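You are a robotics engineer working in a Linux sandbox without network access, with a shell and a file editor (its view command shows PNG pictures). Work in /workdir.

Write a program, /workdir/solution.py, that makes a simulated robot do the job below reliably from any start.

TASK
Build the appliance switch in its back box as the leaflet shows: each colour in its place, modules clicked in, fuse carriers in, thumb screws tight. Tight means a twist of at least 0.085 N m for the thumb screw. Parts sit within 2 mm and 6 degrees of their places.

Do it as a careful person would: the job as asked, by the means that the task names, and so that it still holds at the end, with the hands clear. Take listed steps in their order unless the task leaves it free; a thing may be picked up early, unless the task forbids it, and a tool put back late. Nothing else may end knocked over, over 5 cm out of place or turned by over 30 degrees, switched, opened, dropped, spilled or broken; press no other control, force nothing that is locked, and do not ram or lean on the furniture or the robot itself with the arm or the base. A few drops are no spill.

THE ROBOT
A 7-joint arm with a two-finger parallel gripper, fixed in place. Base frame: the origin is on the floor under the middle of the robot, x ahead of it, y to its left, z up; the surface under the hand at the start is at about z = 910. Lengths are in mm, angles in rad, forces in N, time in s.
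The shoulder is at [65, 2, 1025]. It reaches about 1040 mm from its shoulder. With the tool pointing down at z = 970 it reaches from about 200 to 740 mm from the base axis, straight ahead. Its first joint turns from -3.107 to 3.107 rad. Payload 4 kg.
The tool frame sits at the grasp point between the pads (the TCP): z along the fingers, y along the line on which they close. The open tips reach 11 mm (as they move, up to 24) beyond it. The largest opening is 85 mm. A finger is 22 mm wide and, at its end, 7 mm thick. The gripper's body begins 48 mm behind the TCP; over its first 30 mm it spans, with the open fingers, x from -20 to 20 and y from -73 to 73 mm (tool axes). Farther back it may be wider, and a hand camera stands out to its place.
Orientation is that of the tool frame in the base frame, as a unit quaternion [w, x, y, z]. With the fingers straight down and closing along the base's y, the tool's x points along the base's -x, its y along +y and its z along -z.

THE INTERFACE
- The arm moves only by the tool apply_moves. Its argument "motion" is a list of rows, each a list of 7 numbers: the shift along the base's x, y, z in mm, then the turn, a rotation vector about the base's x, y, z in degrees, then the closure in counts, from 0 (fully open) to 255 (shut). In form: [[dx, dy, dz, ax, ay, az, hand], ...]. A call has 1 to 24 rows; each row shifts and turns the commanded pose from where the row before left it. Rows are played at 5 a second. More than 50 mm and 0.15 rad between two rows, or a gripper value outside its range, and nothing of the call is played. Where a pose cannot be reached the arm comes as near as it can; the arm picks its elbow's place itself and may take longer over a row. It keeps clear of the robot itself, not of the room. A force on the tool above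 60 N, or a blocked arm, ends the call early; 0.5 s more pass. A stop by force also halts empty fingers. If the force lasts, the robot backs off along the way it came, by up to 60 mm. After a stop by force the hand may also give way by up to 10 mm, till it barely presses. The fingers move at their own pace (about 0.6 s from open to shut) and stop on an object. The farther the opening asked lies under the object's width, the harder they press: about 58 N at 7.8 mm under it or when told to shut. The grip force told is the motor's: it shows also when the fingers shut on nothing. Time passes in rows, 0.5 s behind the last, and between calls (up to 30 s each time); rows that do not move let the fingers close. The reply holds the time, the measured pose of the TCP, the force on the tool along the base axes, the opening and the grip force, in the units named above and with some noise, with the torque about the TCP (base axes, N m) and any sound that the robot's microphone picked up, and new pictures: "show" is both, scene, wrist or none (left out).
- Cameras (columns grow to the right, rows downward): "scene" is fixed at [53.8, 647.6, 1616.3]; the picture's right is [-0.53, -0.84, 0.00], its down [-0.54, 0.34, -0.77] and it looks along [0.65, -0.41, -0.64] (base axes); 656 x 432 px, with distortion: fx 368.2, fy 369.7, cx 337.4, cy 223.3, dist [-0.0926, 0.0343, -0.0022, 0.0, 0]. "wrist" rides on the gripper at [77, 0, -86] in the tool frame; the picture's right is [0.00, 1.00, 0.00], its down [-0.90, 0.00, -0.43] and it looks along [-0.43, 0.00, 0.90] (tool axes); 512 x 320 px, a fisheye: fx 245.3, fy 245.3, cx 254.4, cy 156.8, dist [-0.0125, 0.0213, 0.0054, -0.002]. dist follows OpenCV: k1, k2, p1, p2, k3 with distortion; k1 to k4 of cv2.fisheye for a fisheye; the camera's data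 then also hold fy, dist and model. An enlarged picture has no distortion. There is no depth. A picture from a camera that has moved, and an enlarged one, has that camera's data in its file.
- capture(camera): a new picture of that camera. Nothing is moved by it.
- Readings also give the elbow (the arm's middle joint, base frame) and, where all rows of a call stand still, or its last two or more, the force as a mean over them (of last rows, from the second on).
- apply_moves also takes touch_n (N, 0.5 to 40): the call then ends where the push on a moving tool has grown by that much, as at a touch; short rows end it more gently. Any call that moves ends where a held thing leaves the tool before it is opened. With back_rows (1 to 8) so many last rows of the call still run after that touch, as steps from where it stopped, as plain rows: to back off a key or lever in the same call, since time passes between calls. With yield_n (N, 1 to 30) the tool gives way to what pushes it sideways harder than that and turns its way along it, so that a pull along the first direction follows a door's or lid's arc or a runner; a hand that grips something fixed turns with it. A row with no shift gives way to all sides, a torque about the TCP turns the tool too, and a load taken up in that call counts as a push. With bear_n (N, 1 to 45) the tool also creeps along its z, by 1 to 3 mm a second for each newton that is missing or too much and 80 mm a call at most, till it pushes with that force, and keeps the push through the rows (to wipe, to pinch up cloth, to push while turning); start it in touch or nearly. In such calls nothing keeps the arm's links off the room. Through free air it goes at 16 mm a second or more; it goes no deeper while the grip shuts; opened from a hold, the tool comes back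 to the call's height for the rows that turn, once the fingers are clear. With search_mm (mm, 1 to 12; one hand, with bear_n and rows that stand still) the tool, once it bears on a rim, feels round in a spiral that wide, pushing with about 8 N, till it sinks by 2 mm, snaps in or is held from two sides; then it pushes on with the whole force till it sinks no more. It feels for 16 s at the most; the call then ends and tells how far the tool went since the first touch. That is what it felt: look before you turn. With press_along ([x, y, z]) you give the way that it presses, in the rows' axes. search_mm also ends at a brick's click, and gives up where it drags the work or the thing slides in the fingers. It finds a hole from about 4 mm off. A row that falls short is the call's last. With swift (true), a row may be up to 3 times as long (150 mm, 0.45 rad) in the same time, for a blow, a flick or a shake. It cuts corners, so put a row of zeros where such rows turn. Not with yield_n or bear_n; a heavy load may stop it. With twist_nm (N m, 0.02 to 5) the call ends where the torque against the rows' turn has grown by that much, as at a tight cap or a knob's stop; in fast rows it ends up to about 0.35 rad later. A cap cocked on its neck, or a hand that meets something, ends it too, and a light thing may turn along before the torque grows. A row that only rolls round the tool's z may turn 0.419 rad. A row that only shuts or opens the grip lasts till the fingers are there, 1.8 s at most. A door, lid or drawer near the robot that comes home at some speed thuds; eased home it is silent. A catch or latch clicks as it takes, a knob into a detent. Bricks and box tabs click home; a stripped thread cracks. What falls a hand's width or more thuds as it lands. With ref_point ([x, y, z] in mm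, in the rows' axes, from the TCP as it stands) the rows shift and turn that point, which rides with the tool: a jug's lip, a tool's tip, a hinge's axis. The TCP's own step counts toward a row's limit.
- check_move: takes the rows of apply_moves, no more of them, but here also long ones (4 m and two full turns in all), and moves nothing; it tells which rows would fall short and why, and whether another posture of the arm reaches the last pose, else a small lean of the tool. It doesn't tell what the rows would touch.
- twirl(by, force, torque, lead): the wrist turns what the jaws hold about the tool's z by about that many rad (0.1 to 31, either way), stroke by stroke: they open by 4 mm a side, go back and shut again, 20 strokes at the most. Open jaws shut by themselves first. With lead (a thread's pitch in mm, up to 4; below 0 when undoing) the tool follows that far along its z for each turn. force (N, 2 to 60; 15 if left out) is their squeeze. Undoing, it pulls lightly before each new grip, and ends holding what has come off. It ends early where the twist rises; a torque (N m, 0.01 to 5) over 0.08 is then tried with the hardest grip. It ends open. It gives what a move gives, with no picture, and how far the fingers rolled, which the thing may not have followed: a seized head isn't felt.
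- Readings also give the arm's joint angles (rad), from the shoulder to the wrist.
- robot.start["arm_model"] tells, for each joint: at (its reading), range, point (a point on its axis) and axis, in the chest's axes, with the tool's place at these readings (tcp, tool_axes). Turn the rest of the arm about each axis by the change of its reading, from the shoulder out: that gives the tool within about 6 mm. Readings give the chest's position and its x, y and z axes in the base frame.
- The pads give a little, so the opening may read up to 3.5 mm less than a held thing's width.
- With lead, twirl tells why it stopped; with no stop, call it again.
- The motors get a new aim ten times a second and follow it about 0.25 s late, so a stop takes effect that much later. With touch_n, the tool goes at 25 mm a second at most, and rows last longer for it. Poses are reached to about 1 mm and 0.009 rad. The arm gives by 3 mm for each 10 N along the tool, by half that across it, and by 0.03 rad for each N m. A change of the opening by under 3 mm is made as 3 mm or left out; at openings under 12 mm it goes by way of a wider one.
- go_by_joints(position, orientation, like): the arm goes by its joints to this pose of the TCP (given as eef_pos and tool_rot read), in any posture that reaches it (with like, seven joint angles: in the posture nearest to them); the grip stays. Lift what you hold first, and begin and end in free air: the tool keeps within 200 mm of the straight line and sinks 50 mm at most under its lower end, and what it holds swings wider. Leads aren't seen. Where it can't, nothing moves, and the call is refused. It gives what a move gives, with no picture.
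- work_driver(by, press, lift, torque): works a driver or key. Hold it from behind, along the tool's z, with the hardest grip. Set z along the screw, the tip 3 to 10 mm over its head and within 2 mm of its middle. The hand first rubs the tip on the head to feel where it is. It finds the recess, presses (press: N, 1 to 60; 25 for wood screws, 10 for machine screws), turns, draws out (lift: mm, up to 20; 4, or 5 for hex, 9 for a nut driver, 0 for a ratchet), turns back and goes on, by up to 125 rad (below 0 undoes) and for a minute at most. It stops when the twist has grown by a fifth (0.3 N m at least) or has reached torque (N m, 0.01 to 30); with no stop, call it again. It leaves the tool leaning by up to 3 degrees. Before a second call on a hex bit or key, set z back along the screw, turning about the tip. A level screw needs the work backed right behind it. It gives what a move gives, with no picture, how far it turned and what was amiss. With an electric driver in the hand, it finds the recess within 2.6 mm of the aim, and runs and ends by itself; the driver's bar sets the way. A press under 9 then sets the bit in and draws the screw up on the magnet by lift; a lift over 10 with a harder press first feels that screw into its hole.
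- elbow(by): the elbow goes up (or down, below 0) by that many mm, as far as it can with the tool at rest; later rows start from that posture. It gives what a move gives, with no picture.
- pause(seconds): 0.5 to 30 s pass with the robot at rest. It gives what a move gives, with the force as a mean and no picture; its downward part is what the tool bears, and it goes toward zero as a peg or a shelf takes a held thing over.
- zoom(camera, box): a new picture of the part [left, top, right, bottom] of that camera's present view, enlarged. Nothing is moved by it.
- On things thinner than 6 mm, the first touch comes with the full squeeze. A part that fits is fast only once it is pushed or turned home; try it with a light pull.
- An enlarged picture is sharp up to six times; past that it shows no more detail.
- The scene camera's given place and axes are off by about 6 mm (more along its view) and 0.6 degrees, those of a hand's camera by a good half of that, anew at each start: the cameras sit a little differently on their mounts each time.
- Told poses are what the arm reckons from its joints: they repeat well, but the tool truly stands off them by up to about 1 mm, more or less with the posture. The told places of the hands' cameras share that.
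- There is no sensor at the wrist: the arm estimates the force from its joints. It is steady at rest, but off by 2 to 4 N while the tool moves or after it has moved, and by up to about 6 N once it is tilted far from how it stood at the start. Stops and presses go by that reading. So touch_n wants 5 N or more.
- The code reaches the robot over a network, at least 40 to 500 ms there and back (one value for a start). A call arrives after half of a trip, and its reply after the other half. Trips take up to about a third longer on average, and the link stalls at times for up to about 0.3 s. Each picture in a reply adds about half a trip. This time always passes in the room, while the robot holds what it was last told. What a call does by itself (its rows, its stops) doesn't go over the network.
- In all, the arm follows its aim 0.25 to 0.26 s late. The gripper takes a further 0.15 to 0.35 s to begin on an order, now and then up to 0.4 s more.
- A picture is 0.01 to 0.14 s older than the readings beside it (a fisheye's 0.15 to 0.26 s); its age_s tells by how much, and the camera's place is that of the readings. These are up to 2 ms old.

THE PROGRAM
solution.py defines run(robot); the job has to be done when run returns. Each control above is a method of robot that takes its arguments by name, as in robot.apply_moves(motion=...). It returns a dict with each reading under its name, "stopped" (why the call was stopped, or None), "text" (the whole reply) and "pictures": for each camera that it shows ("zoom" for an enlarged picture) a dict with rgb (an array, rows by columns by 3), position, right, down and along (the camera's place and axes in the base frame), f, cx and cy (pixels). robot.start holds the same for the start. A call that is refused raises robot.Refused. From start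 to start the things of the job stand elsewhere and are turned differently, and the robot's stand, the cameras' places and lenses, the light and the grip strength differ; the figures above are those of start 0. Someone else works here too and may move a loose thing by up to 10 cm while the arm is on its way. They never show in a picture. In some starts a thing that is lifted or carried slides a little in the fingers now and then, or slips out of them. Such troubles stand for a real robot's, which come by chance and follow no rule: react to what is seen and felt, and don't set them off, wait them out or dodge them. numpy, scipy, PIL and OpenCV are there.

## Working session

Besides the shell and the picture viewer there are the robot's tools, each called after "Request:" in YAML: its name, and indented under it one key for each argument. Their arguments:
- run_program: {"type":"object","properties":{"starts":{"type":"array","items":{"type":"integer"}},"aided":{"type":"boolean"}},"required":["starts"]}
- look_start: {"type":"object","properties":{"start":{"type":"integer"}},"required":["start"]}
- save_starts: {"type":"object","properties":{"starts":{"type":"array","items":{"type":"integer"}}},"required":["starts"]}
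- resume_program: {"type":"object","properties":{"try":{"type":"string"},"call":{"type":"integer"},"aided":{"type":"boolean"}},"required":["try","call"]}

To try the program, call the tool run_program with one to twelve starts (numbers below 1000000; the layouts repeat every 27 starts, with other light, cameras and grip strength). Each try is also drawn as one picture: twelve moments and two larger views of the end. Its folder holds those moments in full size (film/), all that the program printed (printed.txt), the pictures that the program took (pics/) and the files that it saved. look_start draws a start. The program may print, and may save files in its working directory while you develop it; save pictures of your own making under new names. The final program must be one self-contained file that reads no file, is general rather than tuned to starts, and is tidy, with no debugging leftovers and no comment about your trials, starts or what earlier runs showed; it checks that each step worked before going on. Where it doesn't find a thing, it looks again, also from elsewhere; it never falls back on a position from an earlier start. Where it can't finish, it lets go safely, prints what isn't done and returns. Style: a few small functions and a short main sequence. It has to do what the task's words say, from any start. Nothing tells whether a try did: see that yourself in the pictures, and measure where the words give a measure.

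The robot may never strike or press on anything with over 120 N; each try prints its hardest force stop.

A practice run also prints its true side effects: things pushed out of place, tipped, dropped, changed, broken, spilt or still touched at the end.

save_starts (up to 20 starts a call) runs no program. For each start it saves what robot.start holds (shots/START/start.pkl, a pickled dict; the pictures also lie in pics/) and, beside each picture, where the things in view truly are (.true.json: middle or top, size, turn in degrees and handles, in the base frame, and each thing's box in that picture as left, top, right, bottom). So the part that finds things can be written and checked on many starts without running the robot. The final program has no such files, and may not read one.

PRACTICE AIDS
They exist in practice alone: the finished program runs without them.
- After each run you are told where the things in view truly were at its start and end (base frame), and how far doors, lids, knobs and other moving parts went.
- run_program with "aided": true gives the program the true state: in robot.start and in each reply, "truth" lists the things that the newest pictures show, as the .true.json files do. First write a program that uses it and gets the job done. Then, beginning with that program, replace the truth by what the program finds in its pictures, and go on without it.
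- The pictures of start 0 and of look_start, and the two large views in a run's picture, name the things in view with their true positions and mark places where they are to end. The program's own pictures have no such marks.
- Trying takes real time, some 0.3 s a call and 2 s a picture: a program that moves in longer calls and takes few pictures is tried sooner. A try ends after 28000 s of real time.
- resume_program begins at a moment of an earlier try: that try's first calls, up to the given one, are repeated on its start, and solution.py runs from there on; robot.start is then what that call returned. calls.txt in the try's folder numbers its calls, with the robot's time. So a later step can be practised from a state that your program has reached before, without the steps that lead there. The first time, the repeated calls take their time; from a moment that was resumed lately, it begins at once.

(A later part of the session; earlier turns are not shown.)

View /workdir/v/a.png

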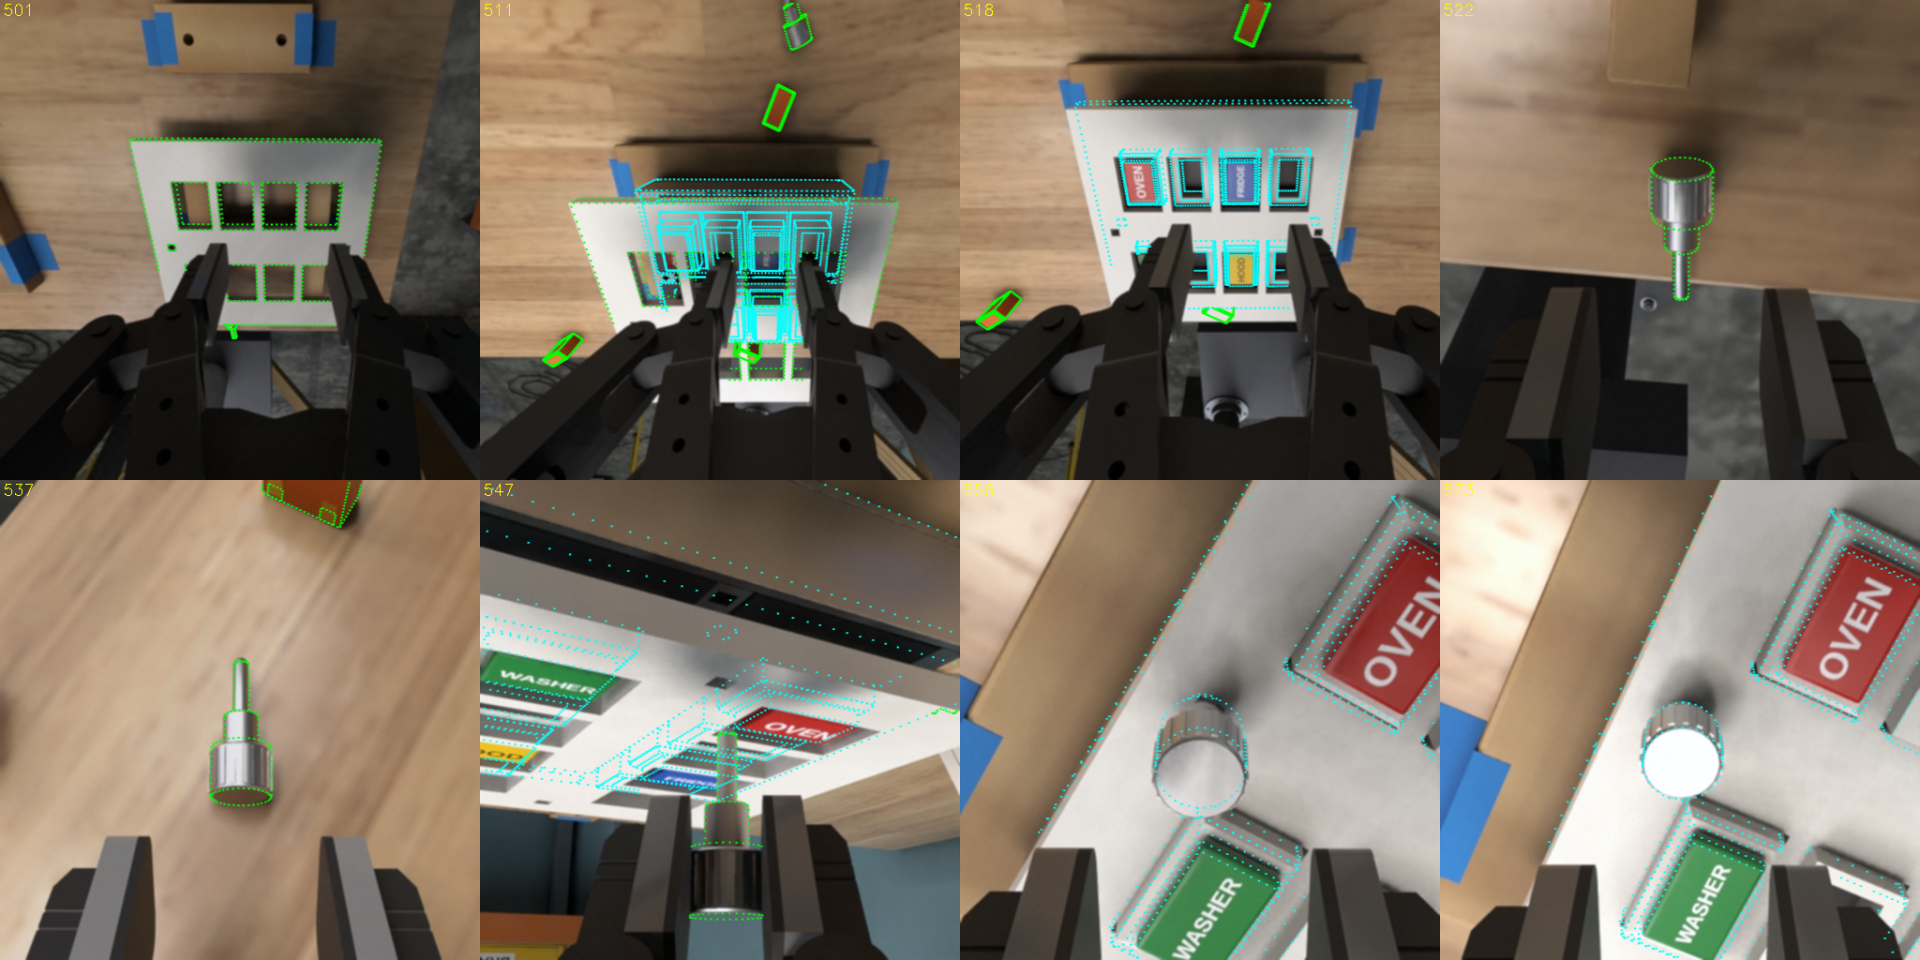

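```bash
cd /workdir && ls && cat build.py && wc -l src/* && cat src/a_geom.py src/b_shapes.py
```

```text
build.py
dev.py
dims.py
exp1.py
kin.py
lib0.py
lib1.py
log.txt
m1.pkl
m1.py
m2.pkl
m2.py
m3.pkl
m3.py
m4.py
meas.py
old
p1.py
p2.py
pics
runs
sheet.py
shots
solution.py
src
start0
v
vis.py
import sys,glob
mode=sys.argv[1] if len(sys.argv)>1 else 'dev'
files=sorted(glob.glob('/workdir/src/[a-y]_*.py'))
s=''.join(open(f).read().rstrip()+'\n\n\n' for f in files)
if mode=='final': s='\n'.join(l for l in s.split('\n') if not l.endswith('# dev')).rstrip()+'\n'
else: s+=(open(sys.argv[2]).read() if len(sys.argv)>2 else '')+'\n'+open('/workdir/src/z_dev.py').read()
compile(s,'solution.py','exec'); open('/workdir/solution.py','w').write(s); print(mode,len(s.split('\n')),'lines')
  126 src/a_geom.py
  105 src/b_shapes.py
  181 src/c_vision.py
  150 src/d_arm.py
  103 src/e_kinds.py
   73 src/f_room.py
  148 src/g_sight.py
   72 src/h_plan.py
  211 src/i_work.py
   13 src/j_main.py
   37 src/z_dev.py
 1219 total
"""Builds the appliance switch in its back box, guided by the wrist camera.

Lengths are in mm, turns in degrees, joint angles in rad. A pose is a 4 x 4 matrix, and so is a
cuboid: it maps the cube from -1 to 1. The bench frame lies on the work top under the middle of
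the back box, with x to the right and y to the back as seen from the FRONT label.
"""
from contextlib import suppress
from dataclasses import dataclass
from functools import lru_cache
from itertools import product

import cv2
import numpy as np
from numpy.linalg import inv, norm
from scipy.optimize import least_squares
from scipy.sparse import csgraph, csr_matrix
from scipy.spatial.transform import Rotation

X, Y, Z = np.eye(3)
SAME = np.eye(4)
NOTHING = np.zeros((0, 4, 4))


class Trouble(Exception):
    """A step did not work as planned."""


# ---------------------------------------------------------------- geometry

def pose(rotation, position=(0, 0, 0)):
    T = np.eye(4)
    T[:3, :3], T[:3, 3] = rotation, position
    return T


def shift(*by):
    return pose(np.eye(3), np.ravel(by))


def turn(axis, degrees=1.0):
    return pose(cv2.Rodrigues(np.radians(np.asarray(axis, float) * degrees))[0])


def twist(x):
    """The pose of a shift x[:3] and a rotation vector x[3:]."""
    return pose(turn(x[3:])[:3, :3], x[:3])


def untwist(T):
    return np.r_[T[:3, 3], Rotation.from_matrix(T[:3, :3]).as_rotvec(degrees=True)]


def apart(A, B):
    """The distance and the angle between two poses."""
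    d = untwist(inv(A) @ B)
    return norm(d[:3]), norm(d[3:])


def carry(T, points):
    return np.asarray(points, float) @ T[:3, :3].T + T[:3, 3]


def unit(v):
    return v / (norm(v, axis=-1, keepdims=True) + 1e-12)


def aimed(position, z, y):
    return pose(np.array([np.cross(y, z), y, z]).T, position)


def heading(v):
    return np.degrees(np.arctan2(v[1], v[0]))


def raised(T, by):
    return shift(0, 0, by) @ T


def backed(T, by):
    return T @ shift(0, 0, -by)


def line(start, goal, step=45):
    d = untwist(inv(start) @ goal)
    n = int(max(norm(d[:3]) / step, norm(d[3:]) / 8)) + 1
    return [start @ twist(d * k / n) for k in range(1, n + 1)]


def cuboid(*spans):
    low, high = np.sort(np.array(spans, float)).T
    return pose(np.diag(high - low) / 2, (high + low) / 2)


def grown(cuboids, by):
    return np.dstack([cuboids[..., :3] + by * unit(cuboids[..., :3].swapaxes(1, 2)).swapaxes(1, 2), cuboids[..., 3:]])


def lowest(cuboids):
    return (cuboids[..., 2, 3] - abs(cuboids[..., 2, :3]).sum(-1)).min(-1)


def gap(A, B, enough=30):
    """The least distance between two sets of cuboids, by their separating axes."""
    reach = abs(A[:, None, :3, :3]).sum(-1) + abs(B[:, :3, :3]).sum(-1)
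    i, j = np.nonzero((abs(A[:, None, :3, 3] - B[:, :3, 3]) - reach).max(-1) < enough)
    if not len(i):
        return enough
    a, b = A[i, :3, :3].swapaxes(1, 2), B[j, :3, :3].swapaxes(1, 2)
    axes = unit(np.hstack([a, b, np.cross(a[:, :, None], b[:, None]).reshape(-1, 9, 3)]))
    spans = abs(axes @ np.dstack([(A[i] - B[j])[:, :3, 3:], A[i, :3, :3], B[j, :3, :3]]))
    return min(enough, (spans[..., 0] - spans[..., 1:].sum(-1)).max(1).min())


def hidden(cuboids, eye, points):
    """Which points lie behind one of the cuboids as seen from eye."""
    rays = points.reshape(-1, 3) - eye
    behind, low, high = np.zeros(len(rays), bool), np.minimum(rays.min(0), 0), np.maximum(rays.max(0), 0)
    for C in cuboids:
        if (abs(C[:3, 3] - eye - (low + high) / 2) < abs(C[:3, :3]).sum(1) + (high - low) / 2).all():
            U = inv(C)
            slope, start = U[:3, :3] @ rays.T + 1e-12, carry(U, eye)[:, None]
            middle, half = -start / slope, 1 / abs(slope)
            behind |= (middle - half).max(0).clip(0) < (middle + half).min(0).clip(None, 1)
    return behind.reshape(points.shape[:-1])


# ---------------------------------------------------------------- shapes

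NONE, ANY, DARK, LIGHT, METAL, ORANGE, RED, YELLOW, GREEN, BLUE, TAPE = range(-2, 9)


class Solid:
    """A convex prism or frustum between two rings of corners."""

    def __init__(self, low, high, paint):
        n, corners = len(low), np.vstack([low, high])
        i, j = np.arange(n), np.roll(np.arange(n), -1)
        self.paint, self.cuboid = paint, cuboid(*zip(corners.min(0), corners.max(0)))
        self.normals = unit(np.vstack([np.cross(low[j] - low, high - low), -Z, Z]))
        self.offsets = (self.normals * np.vstack([low, low[0], high[0]])).sum(1)
        self.edges = corners[np.c_[np.r_[i, i + n, j], np.r_[j, j + n, j + n]]]
        self.faces = np.c_[np.r_[i, i, i], np.r_[[n] * n, [n + 1] * n, j]]
        self.sharp = self.normals[self.faces].prod(1).sum(1) < 0.8

    def depth(self, eye, rays):
        """At which multiple of each ray it enters the solid."""
        slope = self.normals @ rays.T + 1e-9
        t = (self.offsets - 0.02 - self.normals @ eye)[:, None] / slope
        enter, leave = np.where(slope < 0, t, 0).max(0), np.where(slope > 0, t, np.inf).min(0)
        return np.where(enter < leave, enter, np.inf)


class Shape:
    def __init__(self, *solids):
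        self.solids, self.cuboids = solids, np.array([s.cuboid for s in solids])
        corners = np.vstack([s.edges[:, 0] for s in solids])
        self.middle, self.radius = (corners.min(0) + corners.max(0)) / 2, norm(np.ptp(corners, axis=0)) / 2
        self.corners, self.paints = corners, sorted({s.paint for s in solids} - {ANY})

    def cast(self, eye, rays):
        """The paint that each ray meets, and how deep it lies."""
        depths, paints = np.array([s.depth(eye, rays) for s in self.solids]), np.array([s.paint for s in self.solids])
        return np.where(np.isfinite(depths).any(0), paints[depths.argmin(0)], NONE), depths.min(0)

    def outline(self, eye):
        """Points on the edges that are seen from eye, and the edges' directions."""
        edges = []
        for s in self.solids:
            facing = (s.normals @ eye > s.offsets)[s.faces].sum(1)
            edges += list(s.edges[(facing == 1) | (facing == 2) & s.sharp])
        start, span = np.array(edges)[:, 0], np.diff(edges, axis=1)[:, 0]
        counts = (norm(span, axis=1) / (0.8 + self.radius / 40)).round().astype(int)
        k, t = np.repeat(np.arange(len(edges)), counts), np.hstack([(np.arange(n) + 0.5) / n for n in counts if n])
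        rays, directions = start[k] + t[:, None] * span[k] - eye, unit(span[k])
        aside, seen = 0.5 * unit(np.cross(rays, directions)), self.cast(eye, rays)[1] > 1
        (left, near), (right, far) = (self.cast(eye, rays + side * aside) for side in (-1, 1))
        real = (left != right) | (abs(np.minimum(near + far, 9) - 2) * norm(rays, axis=1) > 0.25)
        return eye + rays[seen & real], directions[seen & real]


def block(x, y, z, paint, at=(0, 0), taper=0):
    ring = np.array([[-1, -1], [1, -1], [1, 1], [-1, 1]]) / 2
    sizes = np.array([x, y]) - 2 * np.array([[max(-taper, 0)], [max(taper, 0)]])
    return Solid(*(np.c_[ring * size + at, [height] * 4] for size, height in zip(sizes, z)), paint)


def rod(diameters, z):
    ring = np.array([turn(Z, angle)[:2, 0] for angle in range(0, 360, 30)]) * 0.505
    return Solid(*(np.c_[ring * d, [height] * 12] for d, height in zip(diameters, z)), METAL)


def ladder(length, width, window, z, paint, y=0):
    """A slab with a row of four windows."""
    rail, end, inner = (width - window[1]) / 2, (length - 84 - window[0]) / 2, (z[0] + 0.05, z[1] - 0.05)
    return ([block(length, rail, z, paint, (0, y + s * (width - rail) / 2)) for s in (-1, 1)]
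            + [block(28 - window[0], window[1] + 1, inner, paint, (x, y)) for x in (-28, 0, 28)]
            + [block(end, window[1] + 1, inner, paint, (s * (length - end) / 2, y)) for s in (-1, 1)])


def collar(outer, inner, z, paint, at=(0, 0)):
    """A block with an upright hole through it."""
    x, y = np.subtract(outer, inner) / 2
    return ([block(x, outer[1], z, paint, (at[0] + s * (outer[0] - x) / 2, at[1])) for s in (-1, 1)]
            + [block(inner[0] + 0.5, y, (z[0], z[1] - 0.05), paint, (at[0], at[1] + s * (outer[1] - y) / 2))
               for s in (-1, 1)])


SCREW_X, ROW_Y, COLUMNS_X = 60.3, 31, (-42, -14, 14, 42)
MODULE_BASE = (block(22, 36, (-22, -20), DARK, taper=-2), block(22, 36, (-20, 0), DARK), block(26, 42, (0, 2), DARK))
SWITCH = Shape(*MODULE_BASE, block(21, 32, (2, 12.5), LIGHT), block(21, 32, (12.5, 14), LIGHT, taper=1.5),
               block(16, 25, (14, 17.5), ANY))
FUSE = Shape(*MODULE_BASE, *collar((21, 32), (13, 25), (2, 14), LIGHT))
FRAME = Shape(*ladder(130.4, 52.6, (23, 37), (0, 8), DARK))
CARRIER = Shape(block(12, 24, (0, 23), ORANGE), block(12, 24, (23, 24), ORANGE, taper=1),
                *(block(12.2, 4.4, (0.1, 5), YELLOW, (0, y)) for y in (-8, 8)))
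SCREW = Shape(rod((2, 3.5), (0, 1.2)), rod((3.5, 3.5), (1.2, 15)), rod((8, 8), (15, 23)), rod((14, 14), (23, 35)))
PLATE = Shape(*(s for y in (-ROW_Y, ROW_Y) for s in ladder(146, 35, (22.6, 33.6), (0, 8), LIGHT, y)[2:]),
              *(block(146, 25.2, (0, 8), LIGHT, (0, y)) for y in (-60.4, 60.4)),
              block(2 * SCREW_X - 5, 28.4, (0, 8), LIGHT),
              *(block(10.2, 28.4, (0, 8), LIGHT, (x, 0)) for x in (-67.9, 67.9)),
              *(block(6, 11.7, (0, 7.95), LIGHT, (x * SCREW_X, y)) for x in (-1, 1) for y in (-8.35, 8.35)))
BOX = Shape(*collar((137.2, 131.5), (132, 126), (18, 49.1), METAL), block(132, 126, (18, 20.7), METAL),
            *(block(10.2, 126, (20.7, 41.5), METAL, (x * 60.9, 0)) for x in (-1, 1)),
            *(block(10.2, 5, (41.5, 48.7), METAL, (x * 60.9, y)) for x in (-1, 1) for y in (-60.5, 60.5)),
            *(s for x in (-1, 1) for s in collar((10.2, 8), (5, 5), (41.5, 49.1), METAL, (x * 60.9, 0))))
PLATE_STAND = shift(285.5, -35.5, 22)
BENCH = Shape(*(block(20, 35, (0, 18), TAPE, (x, y)) for x in (-97, 97) for y in (-60, 60)),
              block(137, 132, (20, 50), METAL),
              *(block(146, 26, (22, 30), LIGHT, PLATE_STAND[:2, 3] + (0, y)) for y in (-60, 0, 60)),
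              *(block(19, 96, (22, 30), LIGHT, PLATE_STAND[:2, 3] + (x, 0)) for x in (-63, 63)))
LEAFLET, LEAFLET_FOOT = (Shape(block(430, 6, (0, height), LIGHT, (0, 3))) for height in (305, 60))
```

```bash
cd /workdir && cat src/c_vision.py src/d_arm.py
```

```text
# ---------------------------------------------------------------- vision

WOOD = np.array([1.215, 1, 0.77])
COLOURS = (21, 10, 0.46), (0, 12, 0.3), (50, 13, 0.42), (135, 40, 0.17), (233, 15, 0.25), (208, 10, 0.35)
SHIFTS = np.linspace(-1, 1, 41)


def ramp(value, zero, one):
    return np.clip((value - zero) / (one - zero), 0, 1)


def blur(image, sigma):
    return cv2.GaussianBlur(image, (0, 0), sigma)


def camera_pose(picture):
    axes = np.array([picture["right"], picture["down"], picture["along"]]).T
    return pose(Rotation.from_matrix(axes).as_matrix(), picture["position"])


def wood_colour(rgb):
    hue, saturation, _ = cv2.split(cv2.cvtColor(rgb, cv2.COLOR_RGB2HSV))
    wood = (abs(hue - 31) < 10) & (abs(saturation - 0.37) < 0.14)
    return np.median(rgb[wood], 0) if wood.mean() > 0.05 else 0.48 * WOOD


def paint_maps(rgb):
    """For each pixel, how much it looks like each paint. Greyness and brightness count against the wood's."""
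    hue, saturation, value = cv2.split(cv2.cvtColor(rgb, cv2.COLOR_RGB2HSV))
    value = value / wood_colour(rgb)[0]
    wood = np.float32((abs(hue - 30) < 12) & (saturation > 0.1) & (saturation < 0.55) & (value > 0.7))
    warmth = (cv2.blur(wood * saturation, (71, 71)) + 0.07) / (cv2.blur(wood, (71, 71)) + 0.2)
    warm = np.where(abs(hue - 220) < 60, 0.5, 1) * saturation / warmth
    grey = ramp(warm, 0.62, 0.38)
    colours = [ramp(abs((hue - middle + 180) % 360 - 180), width + 3, width - 3)
               * ramp(saturation * value / (value + 0.08), least, least + 0.1) for middle, width, least in COLOURS]
    return np.float32(np.dstack([np.maximum(grey * ramp(value, 1.0, 0.75), ramp(value, 0.33, 0.22)),
                                 grey * ramp(value, 0.55, 0.85), ramp(warm, 0.8, 0.55), *colours]))


def edge_field(image, faint):
    """The edges of an image as unit vectors at twice their angle, so that both senses agree."""
    gx, gy = (np.atleast_3d(cv2.Sobel(image, -1, *order, scale=1 / 8)) for order in ((1, 0), (0, 1)))
    xx, yy, xy = (gx * gx).sum(-1), (gy * gy).sum(-1), (gx * gy).sum(-1)
    return np.dstack([xx - yy, 2 * xy]) / (xx + yy + faint ** 2)[..., None]


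class View:
    """An enlarged picture, with its camera's pose and the cuboids of the hand that is in it."""

    def __init__(self, picture, T, hand, gains):
        self.T, self.hand = T, hand
        self.eye, self.f, self.centre = self.T[:3, 3], picture["f"], np.array([picture["cx"], picture["cy"]])
        self.rgb = blur(np.float32(picture["rgb"] * gains / 255), 0.8)
        self.paints, self.size = paint_maps(self.rgb), np.array(self.rgb.shape[1::-1])

    def project(self, points):
        v = (points - self.eye) @ self.T[:3, :3]
        return v[..., :2] / np.maximum(v[..., 2:], 1) * self.f + self.centre

    def sees(self, points, covers=NOTHING):
        inside = (abs(self.project(points) - self.size / 2) < self.size / 2 - 3).all(-1)
        return inside & ~hidden(np.vstack([self.hand, covers]), self.eye, points)

    def onto(self, points, height):
        """Where the lines of sight through these points cross a level."""
        return self.eye + (points - self.eye) * (height - self.eye[2]) / (points[..., 2:] - self.eye[2])

    def sample(self, image, points):
        pixels = self.project(points).astype(np.float32)
        return np.dstack([cv2.remap(layer, pixels, None, cv2.INTER_LINEAR, borderMode=cv2.BORDER_REPLICATE)
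                          for layer in cv2.split(image)])

    def mask(self, cuboids):
        """The pixels that the cuboids cover."""
        mask = np.zeros(self.rgb.shape[:2], np.float32)
        for C in cuboids:
            corners = self.project(carry(C, list(product((-1, 1), repeat=3)))).round().astype(np.int32)
            cv2.fillConvexPoly(mask, cv2.convexHull(corners), 1)
        return mask

    def fade(self, cuboids):
        """Takes an evenly grey thing out of the metal paint, all but the brighter things on it."""
        inside, tone = self.mask(cuboids) > 0, self.rgb[..., 2]
        if inside.any():
            self.paints[..., METAL] *= 1 - self.mask(grown(cuboids, 2)) * ramp(tone / np.median(tone[inside]), 1.35, 1.1)

    def ground(self, middle, cells, cell, covers=NOTHING):
        """A level grid of points, and at each the paints, whether it is seen, and the edge field."""
        k = np.arange(-cells, cells + 1) * cell
        grid = middle + k[None, :, None] * X + k[:, None, None] * Y
        seen = self.sees(grid, covers).astype(np.float32)
        smooth = max(0.3, 0.45 * cell * self.f / norm(middle - self.eye))
        paints, tones = self.sample(blur(self.paints, smooth), grid), self.sample(blur(self.rgb, smooth), grid)
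        edges = edge_field(np.sqrt(tones + 0.02), 0.03) * cv2.erode(seen, np.ones((3, 3)))[..., None]
        return grid, np.dstack([paints * seen[..., None], seen, edges])


def template(shape, T, view, grid):
    """Weights for the layers of View.ground that favour the shape at this pose, and their mass."""
    rays = (grid - view.eye).reshape(-1, 3) @ T[:3, :3]
    paint = shape.cast(carry(inv(T), view.eye), rays)[0].reshape(grid.shape[:2])
    masks = np.float32(np.dstack([paint == p for p in shape.paints]))
    ring = np.subtract(*(cv2.dilate(np.float32(paint != NONE), np.ones((n, n))) for n in (9, 3)))[..., None]
    edges = edge_field(masks, 0.2) * 1.2
    weights = np.dstack([2 * masks - ring * masks.sum((0, 1)) / ring.sum(), -masks.sum(-1), edges])
    return np.float32(weights), masks.sum(-1) + norm(edges, axis=-1)


def search(view, shape, poses, radius, cell, covers=NOTHING):
    """Slides each pose of the shape over its level. Gives the best, and how well its seen part matches."""
    middles = [carry(T, shape.middle) for T in poses]
    middle, results = np.mean(middles, 0), []
    extent = max(abs(view.onto(carry(T, shape.corners), middle[2]) - middle).max() for T in poses)
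    inner, slack = int(extent / cell) + 5, int(radius / cell) + 1
    grid, features = view.ground(middle, inner + slack, cell, covers)
    layers = cv2.split(features[..., shape.paints + [-3, -2, -1]])
    for T, own_middle in zip(poses, middles):
        weights, mass = template(shape, T, view, grid[slack:-slack, slack:-slack])
        scores = sum(cv2.matchTemplate(*pair, cv2.TM_CCORR) for pair in zip(layers, cv2.split(weights)))
        i, j = np.unravel_index(scores.argmax(), scores.shape)
        moved = view.onto(view.onto(own_middle, middle[2]) + grid[i + inner, j + inner] - middle, own_middle[2])
        seen = layers[-3][i:i + len(mass), j:j + len(mass)]
        results.append((scores[i, j], shift(moved - own_middle) @ T, scores[i, j] / ((mass * (0.1 + seen)).sum() + 1)))
    return max(results, key=lambda result: result[0])[1:]


def edge_marks(view, shape, T, reach, covers):
    """The shape's visible edge points, the picture's direction across each (in mm a pixel), and for
    each of the SHIFTS across it the offset and the strength of the nearest edge of the picture."""
    points, directions = shape.outline(carry(inv(T), view.eye))
    seen = view.sees(carry(T, points), covers)
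    points, directions = points[seen], directions[seen]
    if len(points) < 5:
        raise Trouble("it is out of sight")
    scale = view.f / ((carry(T, shape.middle) - view.eye) @ view.T[:3, 2])
    pixels = view.project(carry(T, points))
    along = unit(view.project(carry(T, points + 0.1 * directions)) - pixels)
    across, k = along[:, ::-1] * [-1, 1], np.arange(-int(reach * scale) - 4, int(reach * scale) + 5)
    probes = pixels[:, None, None] + k[:, None, None] * across[:, None, None] + np.arange(-3, 4, 1.5)[:, None] * along[:, None, None]
    profiles = cv2.remap(view.rgb, probes.reshape(len(points), -1, 2).astype(np.float32), None, cv2.INTER_LINEAR,
                         borderMode=cv2.BORDER_REPLICATE).reshape(len(points), len(k), 5, 3).mean(2)
    slopes = norm(profiles[:, 2:] - profiles[:, :-2], axis=2) / 2
    before, here, after = slopes[:, :-2], slopes[:, 1:-1], slopes[:, 2:]
    contrast = here / np.sqrt(profiles[:, 2:-2].mean(2) + 0.05)
    peak = (here >= before) & (here > after) & (contrast > 0.012)
    offsets = (k[2:-2] + np.clip((before - after) / (2 * (before - 2 * here + after) - 1e-9), -0.5, 0.5)) / scale
    strengths = peak * ramp(contrast, 0.008, 0.06) ** 0.5
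    distances = abs(offsets[:, None] - reach * SHIFTS[:, None]) + 0.3 * (1 - strengths[:, None]) + 99 * ~peak[:, None]
    nearest = np.arange(len(points))[:, None], distances.argmin(2)
    return points, across / scale, offsets[nearest], strengths[nearest]


def fit(views, shape, place, sigma, covers):
    """Finds the x, of about the size sigma, for which the pose place(x) lays the shape's edges on
    the pictures' edges. Gives that pose and the share of the edges that the pictures bear out."""
    best, steps = np.zeros(len(sigma)), np.eye(len(sigma))
    for starts, reach in ((150, 2.5 * max(sigma[:3]) + 1), (20, 2), (1, 1)):
        marks = [edge_marks(view, shape, place(best * sigma), reach, covers) for view in views]
        _, across, offsets, strengths = map(np.vstack, zip(*marks))
        pixels = np.array([np.vstack([view.project(carry(T, mark[0])) for view, mark in zip(views, marks)])
                           for T in (place(x * sigma) for x in (best, *(best + 0.01 * steps)))])
        J = ((pixels[1:] - pixels[0]) * across).sum(-1).T * 100
        x = best + np.random.default_rng(0).normal(size=(starts, len(sigma))) * np.sqrt(np.c_[:starts] / 150)
        for tolerance in np.geomspace(0.3 * reach + 0.4, 0.25 + 0.8 * norm(across[0]), 8):
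            moved = (x - best) @ J.T
            nearest = np.arange(len(J)), np.searchsorted(SHIFTS[:-1] * reach, moved)
            miss = offsets[nearest] - moved
            weights = strengths[nearest] / (1 + (miss / tolerance) ** 2) ** 2
            weighted = 3 * weights[:, None] * J.T
            x += np.linalg.solve(weighted @ J + steps, weighted @ miss[..., None] - x[..., None])[..., 0]
        winner = (weights.sum(1) - (x ** 2).sum(1)).argmax()
        best = x[winner]
    return place(best * sigma), weights[winner].mean()


def refine(views, shape, T, sigma, covers=NOTHING, axes=SAME):
    """The pose fitted to the pictures, free by sigma along and about the axes, and its support."""
    pivot = pose(axes[:3, :3], carry(T, shape.middle))
    rest = inv(pivot) @ T
    return fit(views, shape, lambda x: pivot @ twist(x) @ rest, np.array(sigma, float), covers)
# ---------------------------------------------------------------- the arm

SHOULDER, UPPER_ARM, FOREARM, HAND = np.array([60, 0, 1025.]), 420.7, 314.3, 309.5
JOINT_LOW = np.array([-2.4, -0.65, -1, 0.3, -2.0, 0.35, -2.8])
JOINT_HIGH = np.array([2.4, 1.45, 1, 2.42, 2.0, 1.98, 2.8])


def joints_for(T):
    """Joint angles with the elbow upright, for one tool pose or a stack of them."""
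    d = T[..., :3, 3] - HAND * T[..., :3, 2] - SHOULDER
    bend = np.arccos(np.clip(((d * d).sum(-1) - UPPER_ARM ** 2 - FOREARM ** 2) / (2 * UPPER_ARM * FOREARM), -1, 1))
    pan = np.arctan2(d[..., 1], d[..., 0])
    lean = np.arctan2(np.hypot(d[..., 0], d[..., 1]), d[..., 2]) - np.arctan2(
        FOREARM * np.sin(bend), UPPER_ARM + FOREARM * np.cos(bend))
    forearm = Rotation.from_euler("ZY", np.c_[pan.ravel(), np.ravel(lean + bend)]).inv().as_matrix()
    M = forearm.reshape(*pan.shape, 3, 3) @ (T[..., :3, :3] * [-1, -1, 1])
    return np.stack([pan, lean, 0 * pan, bend, -np.arctan2(M[..., 1, 2], M[..., 0, 2]),
                     np.arccos(np.clip(M[..., 2, 2], -1, 1)), -np.arctan2(M[..., 2, 1], -M[..., 2, 0])], -1)


def elbow_for(q):
    return shift(SHOULDER) @ turn(Z, np.degrees(q[0])) @ turn(Y, np.degrees(q[1])) @ shift(UPPER_ARM * Z) @ turn(
        Y, np.degrees(q[3]))


def pose_for(q):
    roll, bend, spin = np.degrees(q[4:])
    return elbow_for(q) @ shift(FOREARM * Z) @ turn(Z, -roll) @ turn(Y, bend) @ turn(Z, 180 - spin) @ shift(HAND * Z)


def home(point):
    """The pose drawn in toward the robot from a point, with the camera on the far side."""
    return pose_for([np.radians(heading(point - SHOULDER)), -0.25, 0, 1.9, 0, 0.9, 0])


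def leeway(T):
    """How far (rad) the arm stays inside its working range at these tool poses."""
    q = joints_for(T)
    return np.minimum(q - JOINT_LOW, JOINT_HIGH - q).min(-1)


def tip_reach(opening):
    """How far the finger tips stand beyond the TCP."""
    return min(24.0, np.sqrt(57.15 ** 2 - (opening / 2 - 4.9) ** 2) - 32.2)


@lru_cache(None)
def fingers(shut, wide):
    """The cuboids that the fingers sweep between two openings."""
    tip = tip_reach(shut)
    return np.array([cuboid((-x, x), (side * shut / 2, side * (wide / 2 + y)), (tip - 60, tip - back))
                     for side in (-1, 1) for x, y, back in ((11, 7, 0), (11, 10, 8), (20, 14, 34), (13, 33, 41))])


PALM = np.array([cuboid((-20, 20), (-73, 73), (-112, -48)), cuboid((-42, 42), (-42, 42), (-150, -70)),
                 cuboid((-50, 50), (-50, 50), (-360, -135)), cuboid((30, 85), (-48, 48), (-187, -133)),
                 cuboid((20, 97), (-22, 22), (-135, -68))])


def body(T, load):
    """The cuboids of the forearm, the palm and the load (given in the tool frame) at a tool pose."""
    forearm = elbow_for(joints_for(T)) @ cuboid((-48, 48), (-58, 58), (-50, FOREARM + 15))
    return np.vstack([forearm[None], T @ PALM, T @ load])


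def glide(start, goal):
    """Rows along a straight line, over which the wrist's joints turn evenly."""
    a, b = joints_for(start), joints_for(goal)
    distance, angle = apart(start, goal)
    n = int(max(distance / 47, angle / 8.2)) + 1
    while True:
        rows = [pose(pose_for(a + (b - a) * t)[:3, :3], start[:3, 3] + (goal - start)[:3, 3] * t)
                for t in np.linspace(0, 1, n + 1)]
        if max(apart(*pair)[1] for pair in zip(rows, rows[1:])) < 8.3:
            return rows[1:]
        n += 1 + n // 10


class Arm:
    """The robot's controls in terms of poses."""

    def __init__(self, robot):
        self.robot = robot
        self.read(robot.start)
        self.asked, self.lens = min(self.opening, 85), robot.start["pictures"]["wrist"]
        self.camera, wood = inv(self.T) @ camera_pose(self.lens), wood_colour(np.float32(self.lens["rgb"] / 255))
        self.gains = WOOD * wood[1] / wood

    def read(self, reply):
        self.reply, self.opening = reply, reply["opening"]
        self.T = pose(Rotation.from_quat(np.roll(reply["tool_rot"], -1)).as_matrix(), reply["eef_pos"])
        note(self)  # dev
        return reply["stopped"]

    def play(self, poses, **options):
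        """Goes through the poses, one a row. Tells why it stopped early, if it did."""
        rows = [[*(T - last)[:3, 3], *untwist(T @ inv(last))[3:], round(255 - 3 * self.asked)]
                for last, T in zip([self.T] + poses, poses)]
        for i in range(0, len(rows), 24):
            if self.read(self.robot.apply_moves(motion=np.array(rows[i:i + 24]).tolist(), **options)):
                return self.reply["stopped"]

    def move(self, poses):
        if self.play(poses):
            raise Trouble(f"the move was stopped: {self.reply['stopped']}")

    def feel(self, goal, force=6):
        """Goes straight toward the goal until it touches something. Gives the way that is left."""
        self.play(line(self.T, goal, 20), touch_n=force)
        return apart(self.T, goal)[0]

    def bear(self, force, rows, **options):
        """Pushes straight down."""
        self.play([self.T] * rows, bear_n=force, press_along=[0, 0, -1], **options)

    def settle(self, goal):
        """Goes to the goal and trims the pose until it lies on the vertical through it."""
        self.move(line(self.T, goal))
        for _ in range(4):
            if norm((goal - self.T)[:2, 3]) > 0.25 or apart(self.T, goal)[1] > 0.35:
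                self.move([self.T @ twist(0.7 * untwist(inv(self.T) @ goal))])

    def grip(self, opening):
        self.asked = min(max(opening, 0), 85)
        self.play([self.T])

    def unwind(self):
        """Spins the hand to the middle of its range."""
        for _ in range(2):
            self.move(line(self.T, self.T @ turn(Z, np.degrees(self.reply["joint angles"][6]) * 0.9)))

    def straighten(self):
        """Brings the elbow upright again where it has drifted aside. To be done in free air."""
        upright = joints_for(self.T)
        if abs(self.reply["joint angles"] - upright).max() > 0.6:
            with suppress(self.robot.Refused):
                self.read(self.robot.go_by_joints(
                    position=self.reply["eef_pos"], orientation=self.reply["tool_rot"], like=upright.tolist()))

    def view(self, point, radius):
        """An enlarged wrist picture that shows a ball around the point."""
        v, size = carry(inv(self.T @ self.camera), point), np.array(self.lens["rgb"].shape[1::-1])
        middle = [self.lens["cx"], self.lens["cy"]] + self.lens["f"] * np.arctan2(norm(v[:2]), v[2]) * unit(v[:2])
        half = int(np.clip(self.lens["f"] * np.arctan2(radius, norm(v)), 44, size.min() / 2))
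        middle = np.clip(middle, half, size - half).astype(int)
        picture = self.robot.zoom(camera="wrist", box=np.r_[middle - half, middle + half].tolist())["pictures"]["zoom"]
        hand = np.vstack([fingers(round(self.opening) - 1, round(self.opening) + 2), PALM[:2]])
        return View(picture, self.T @ self.camera, self.T @ hand, self.gains)
```

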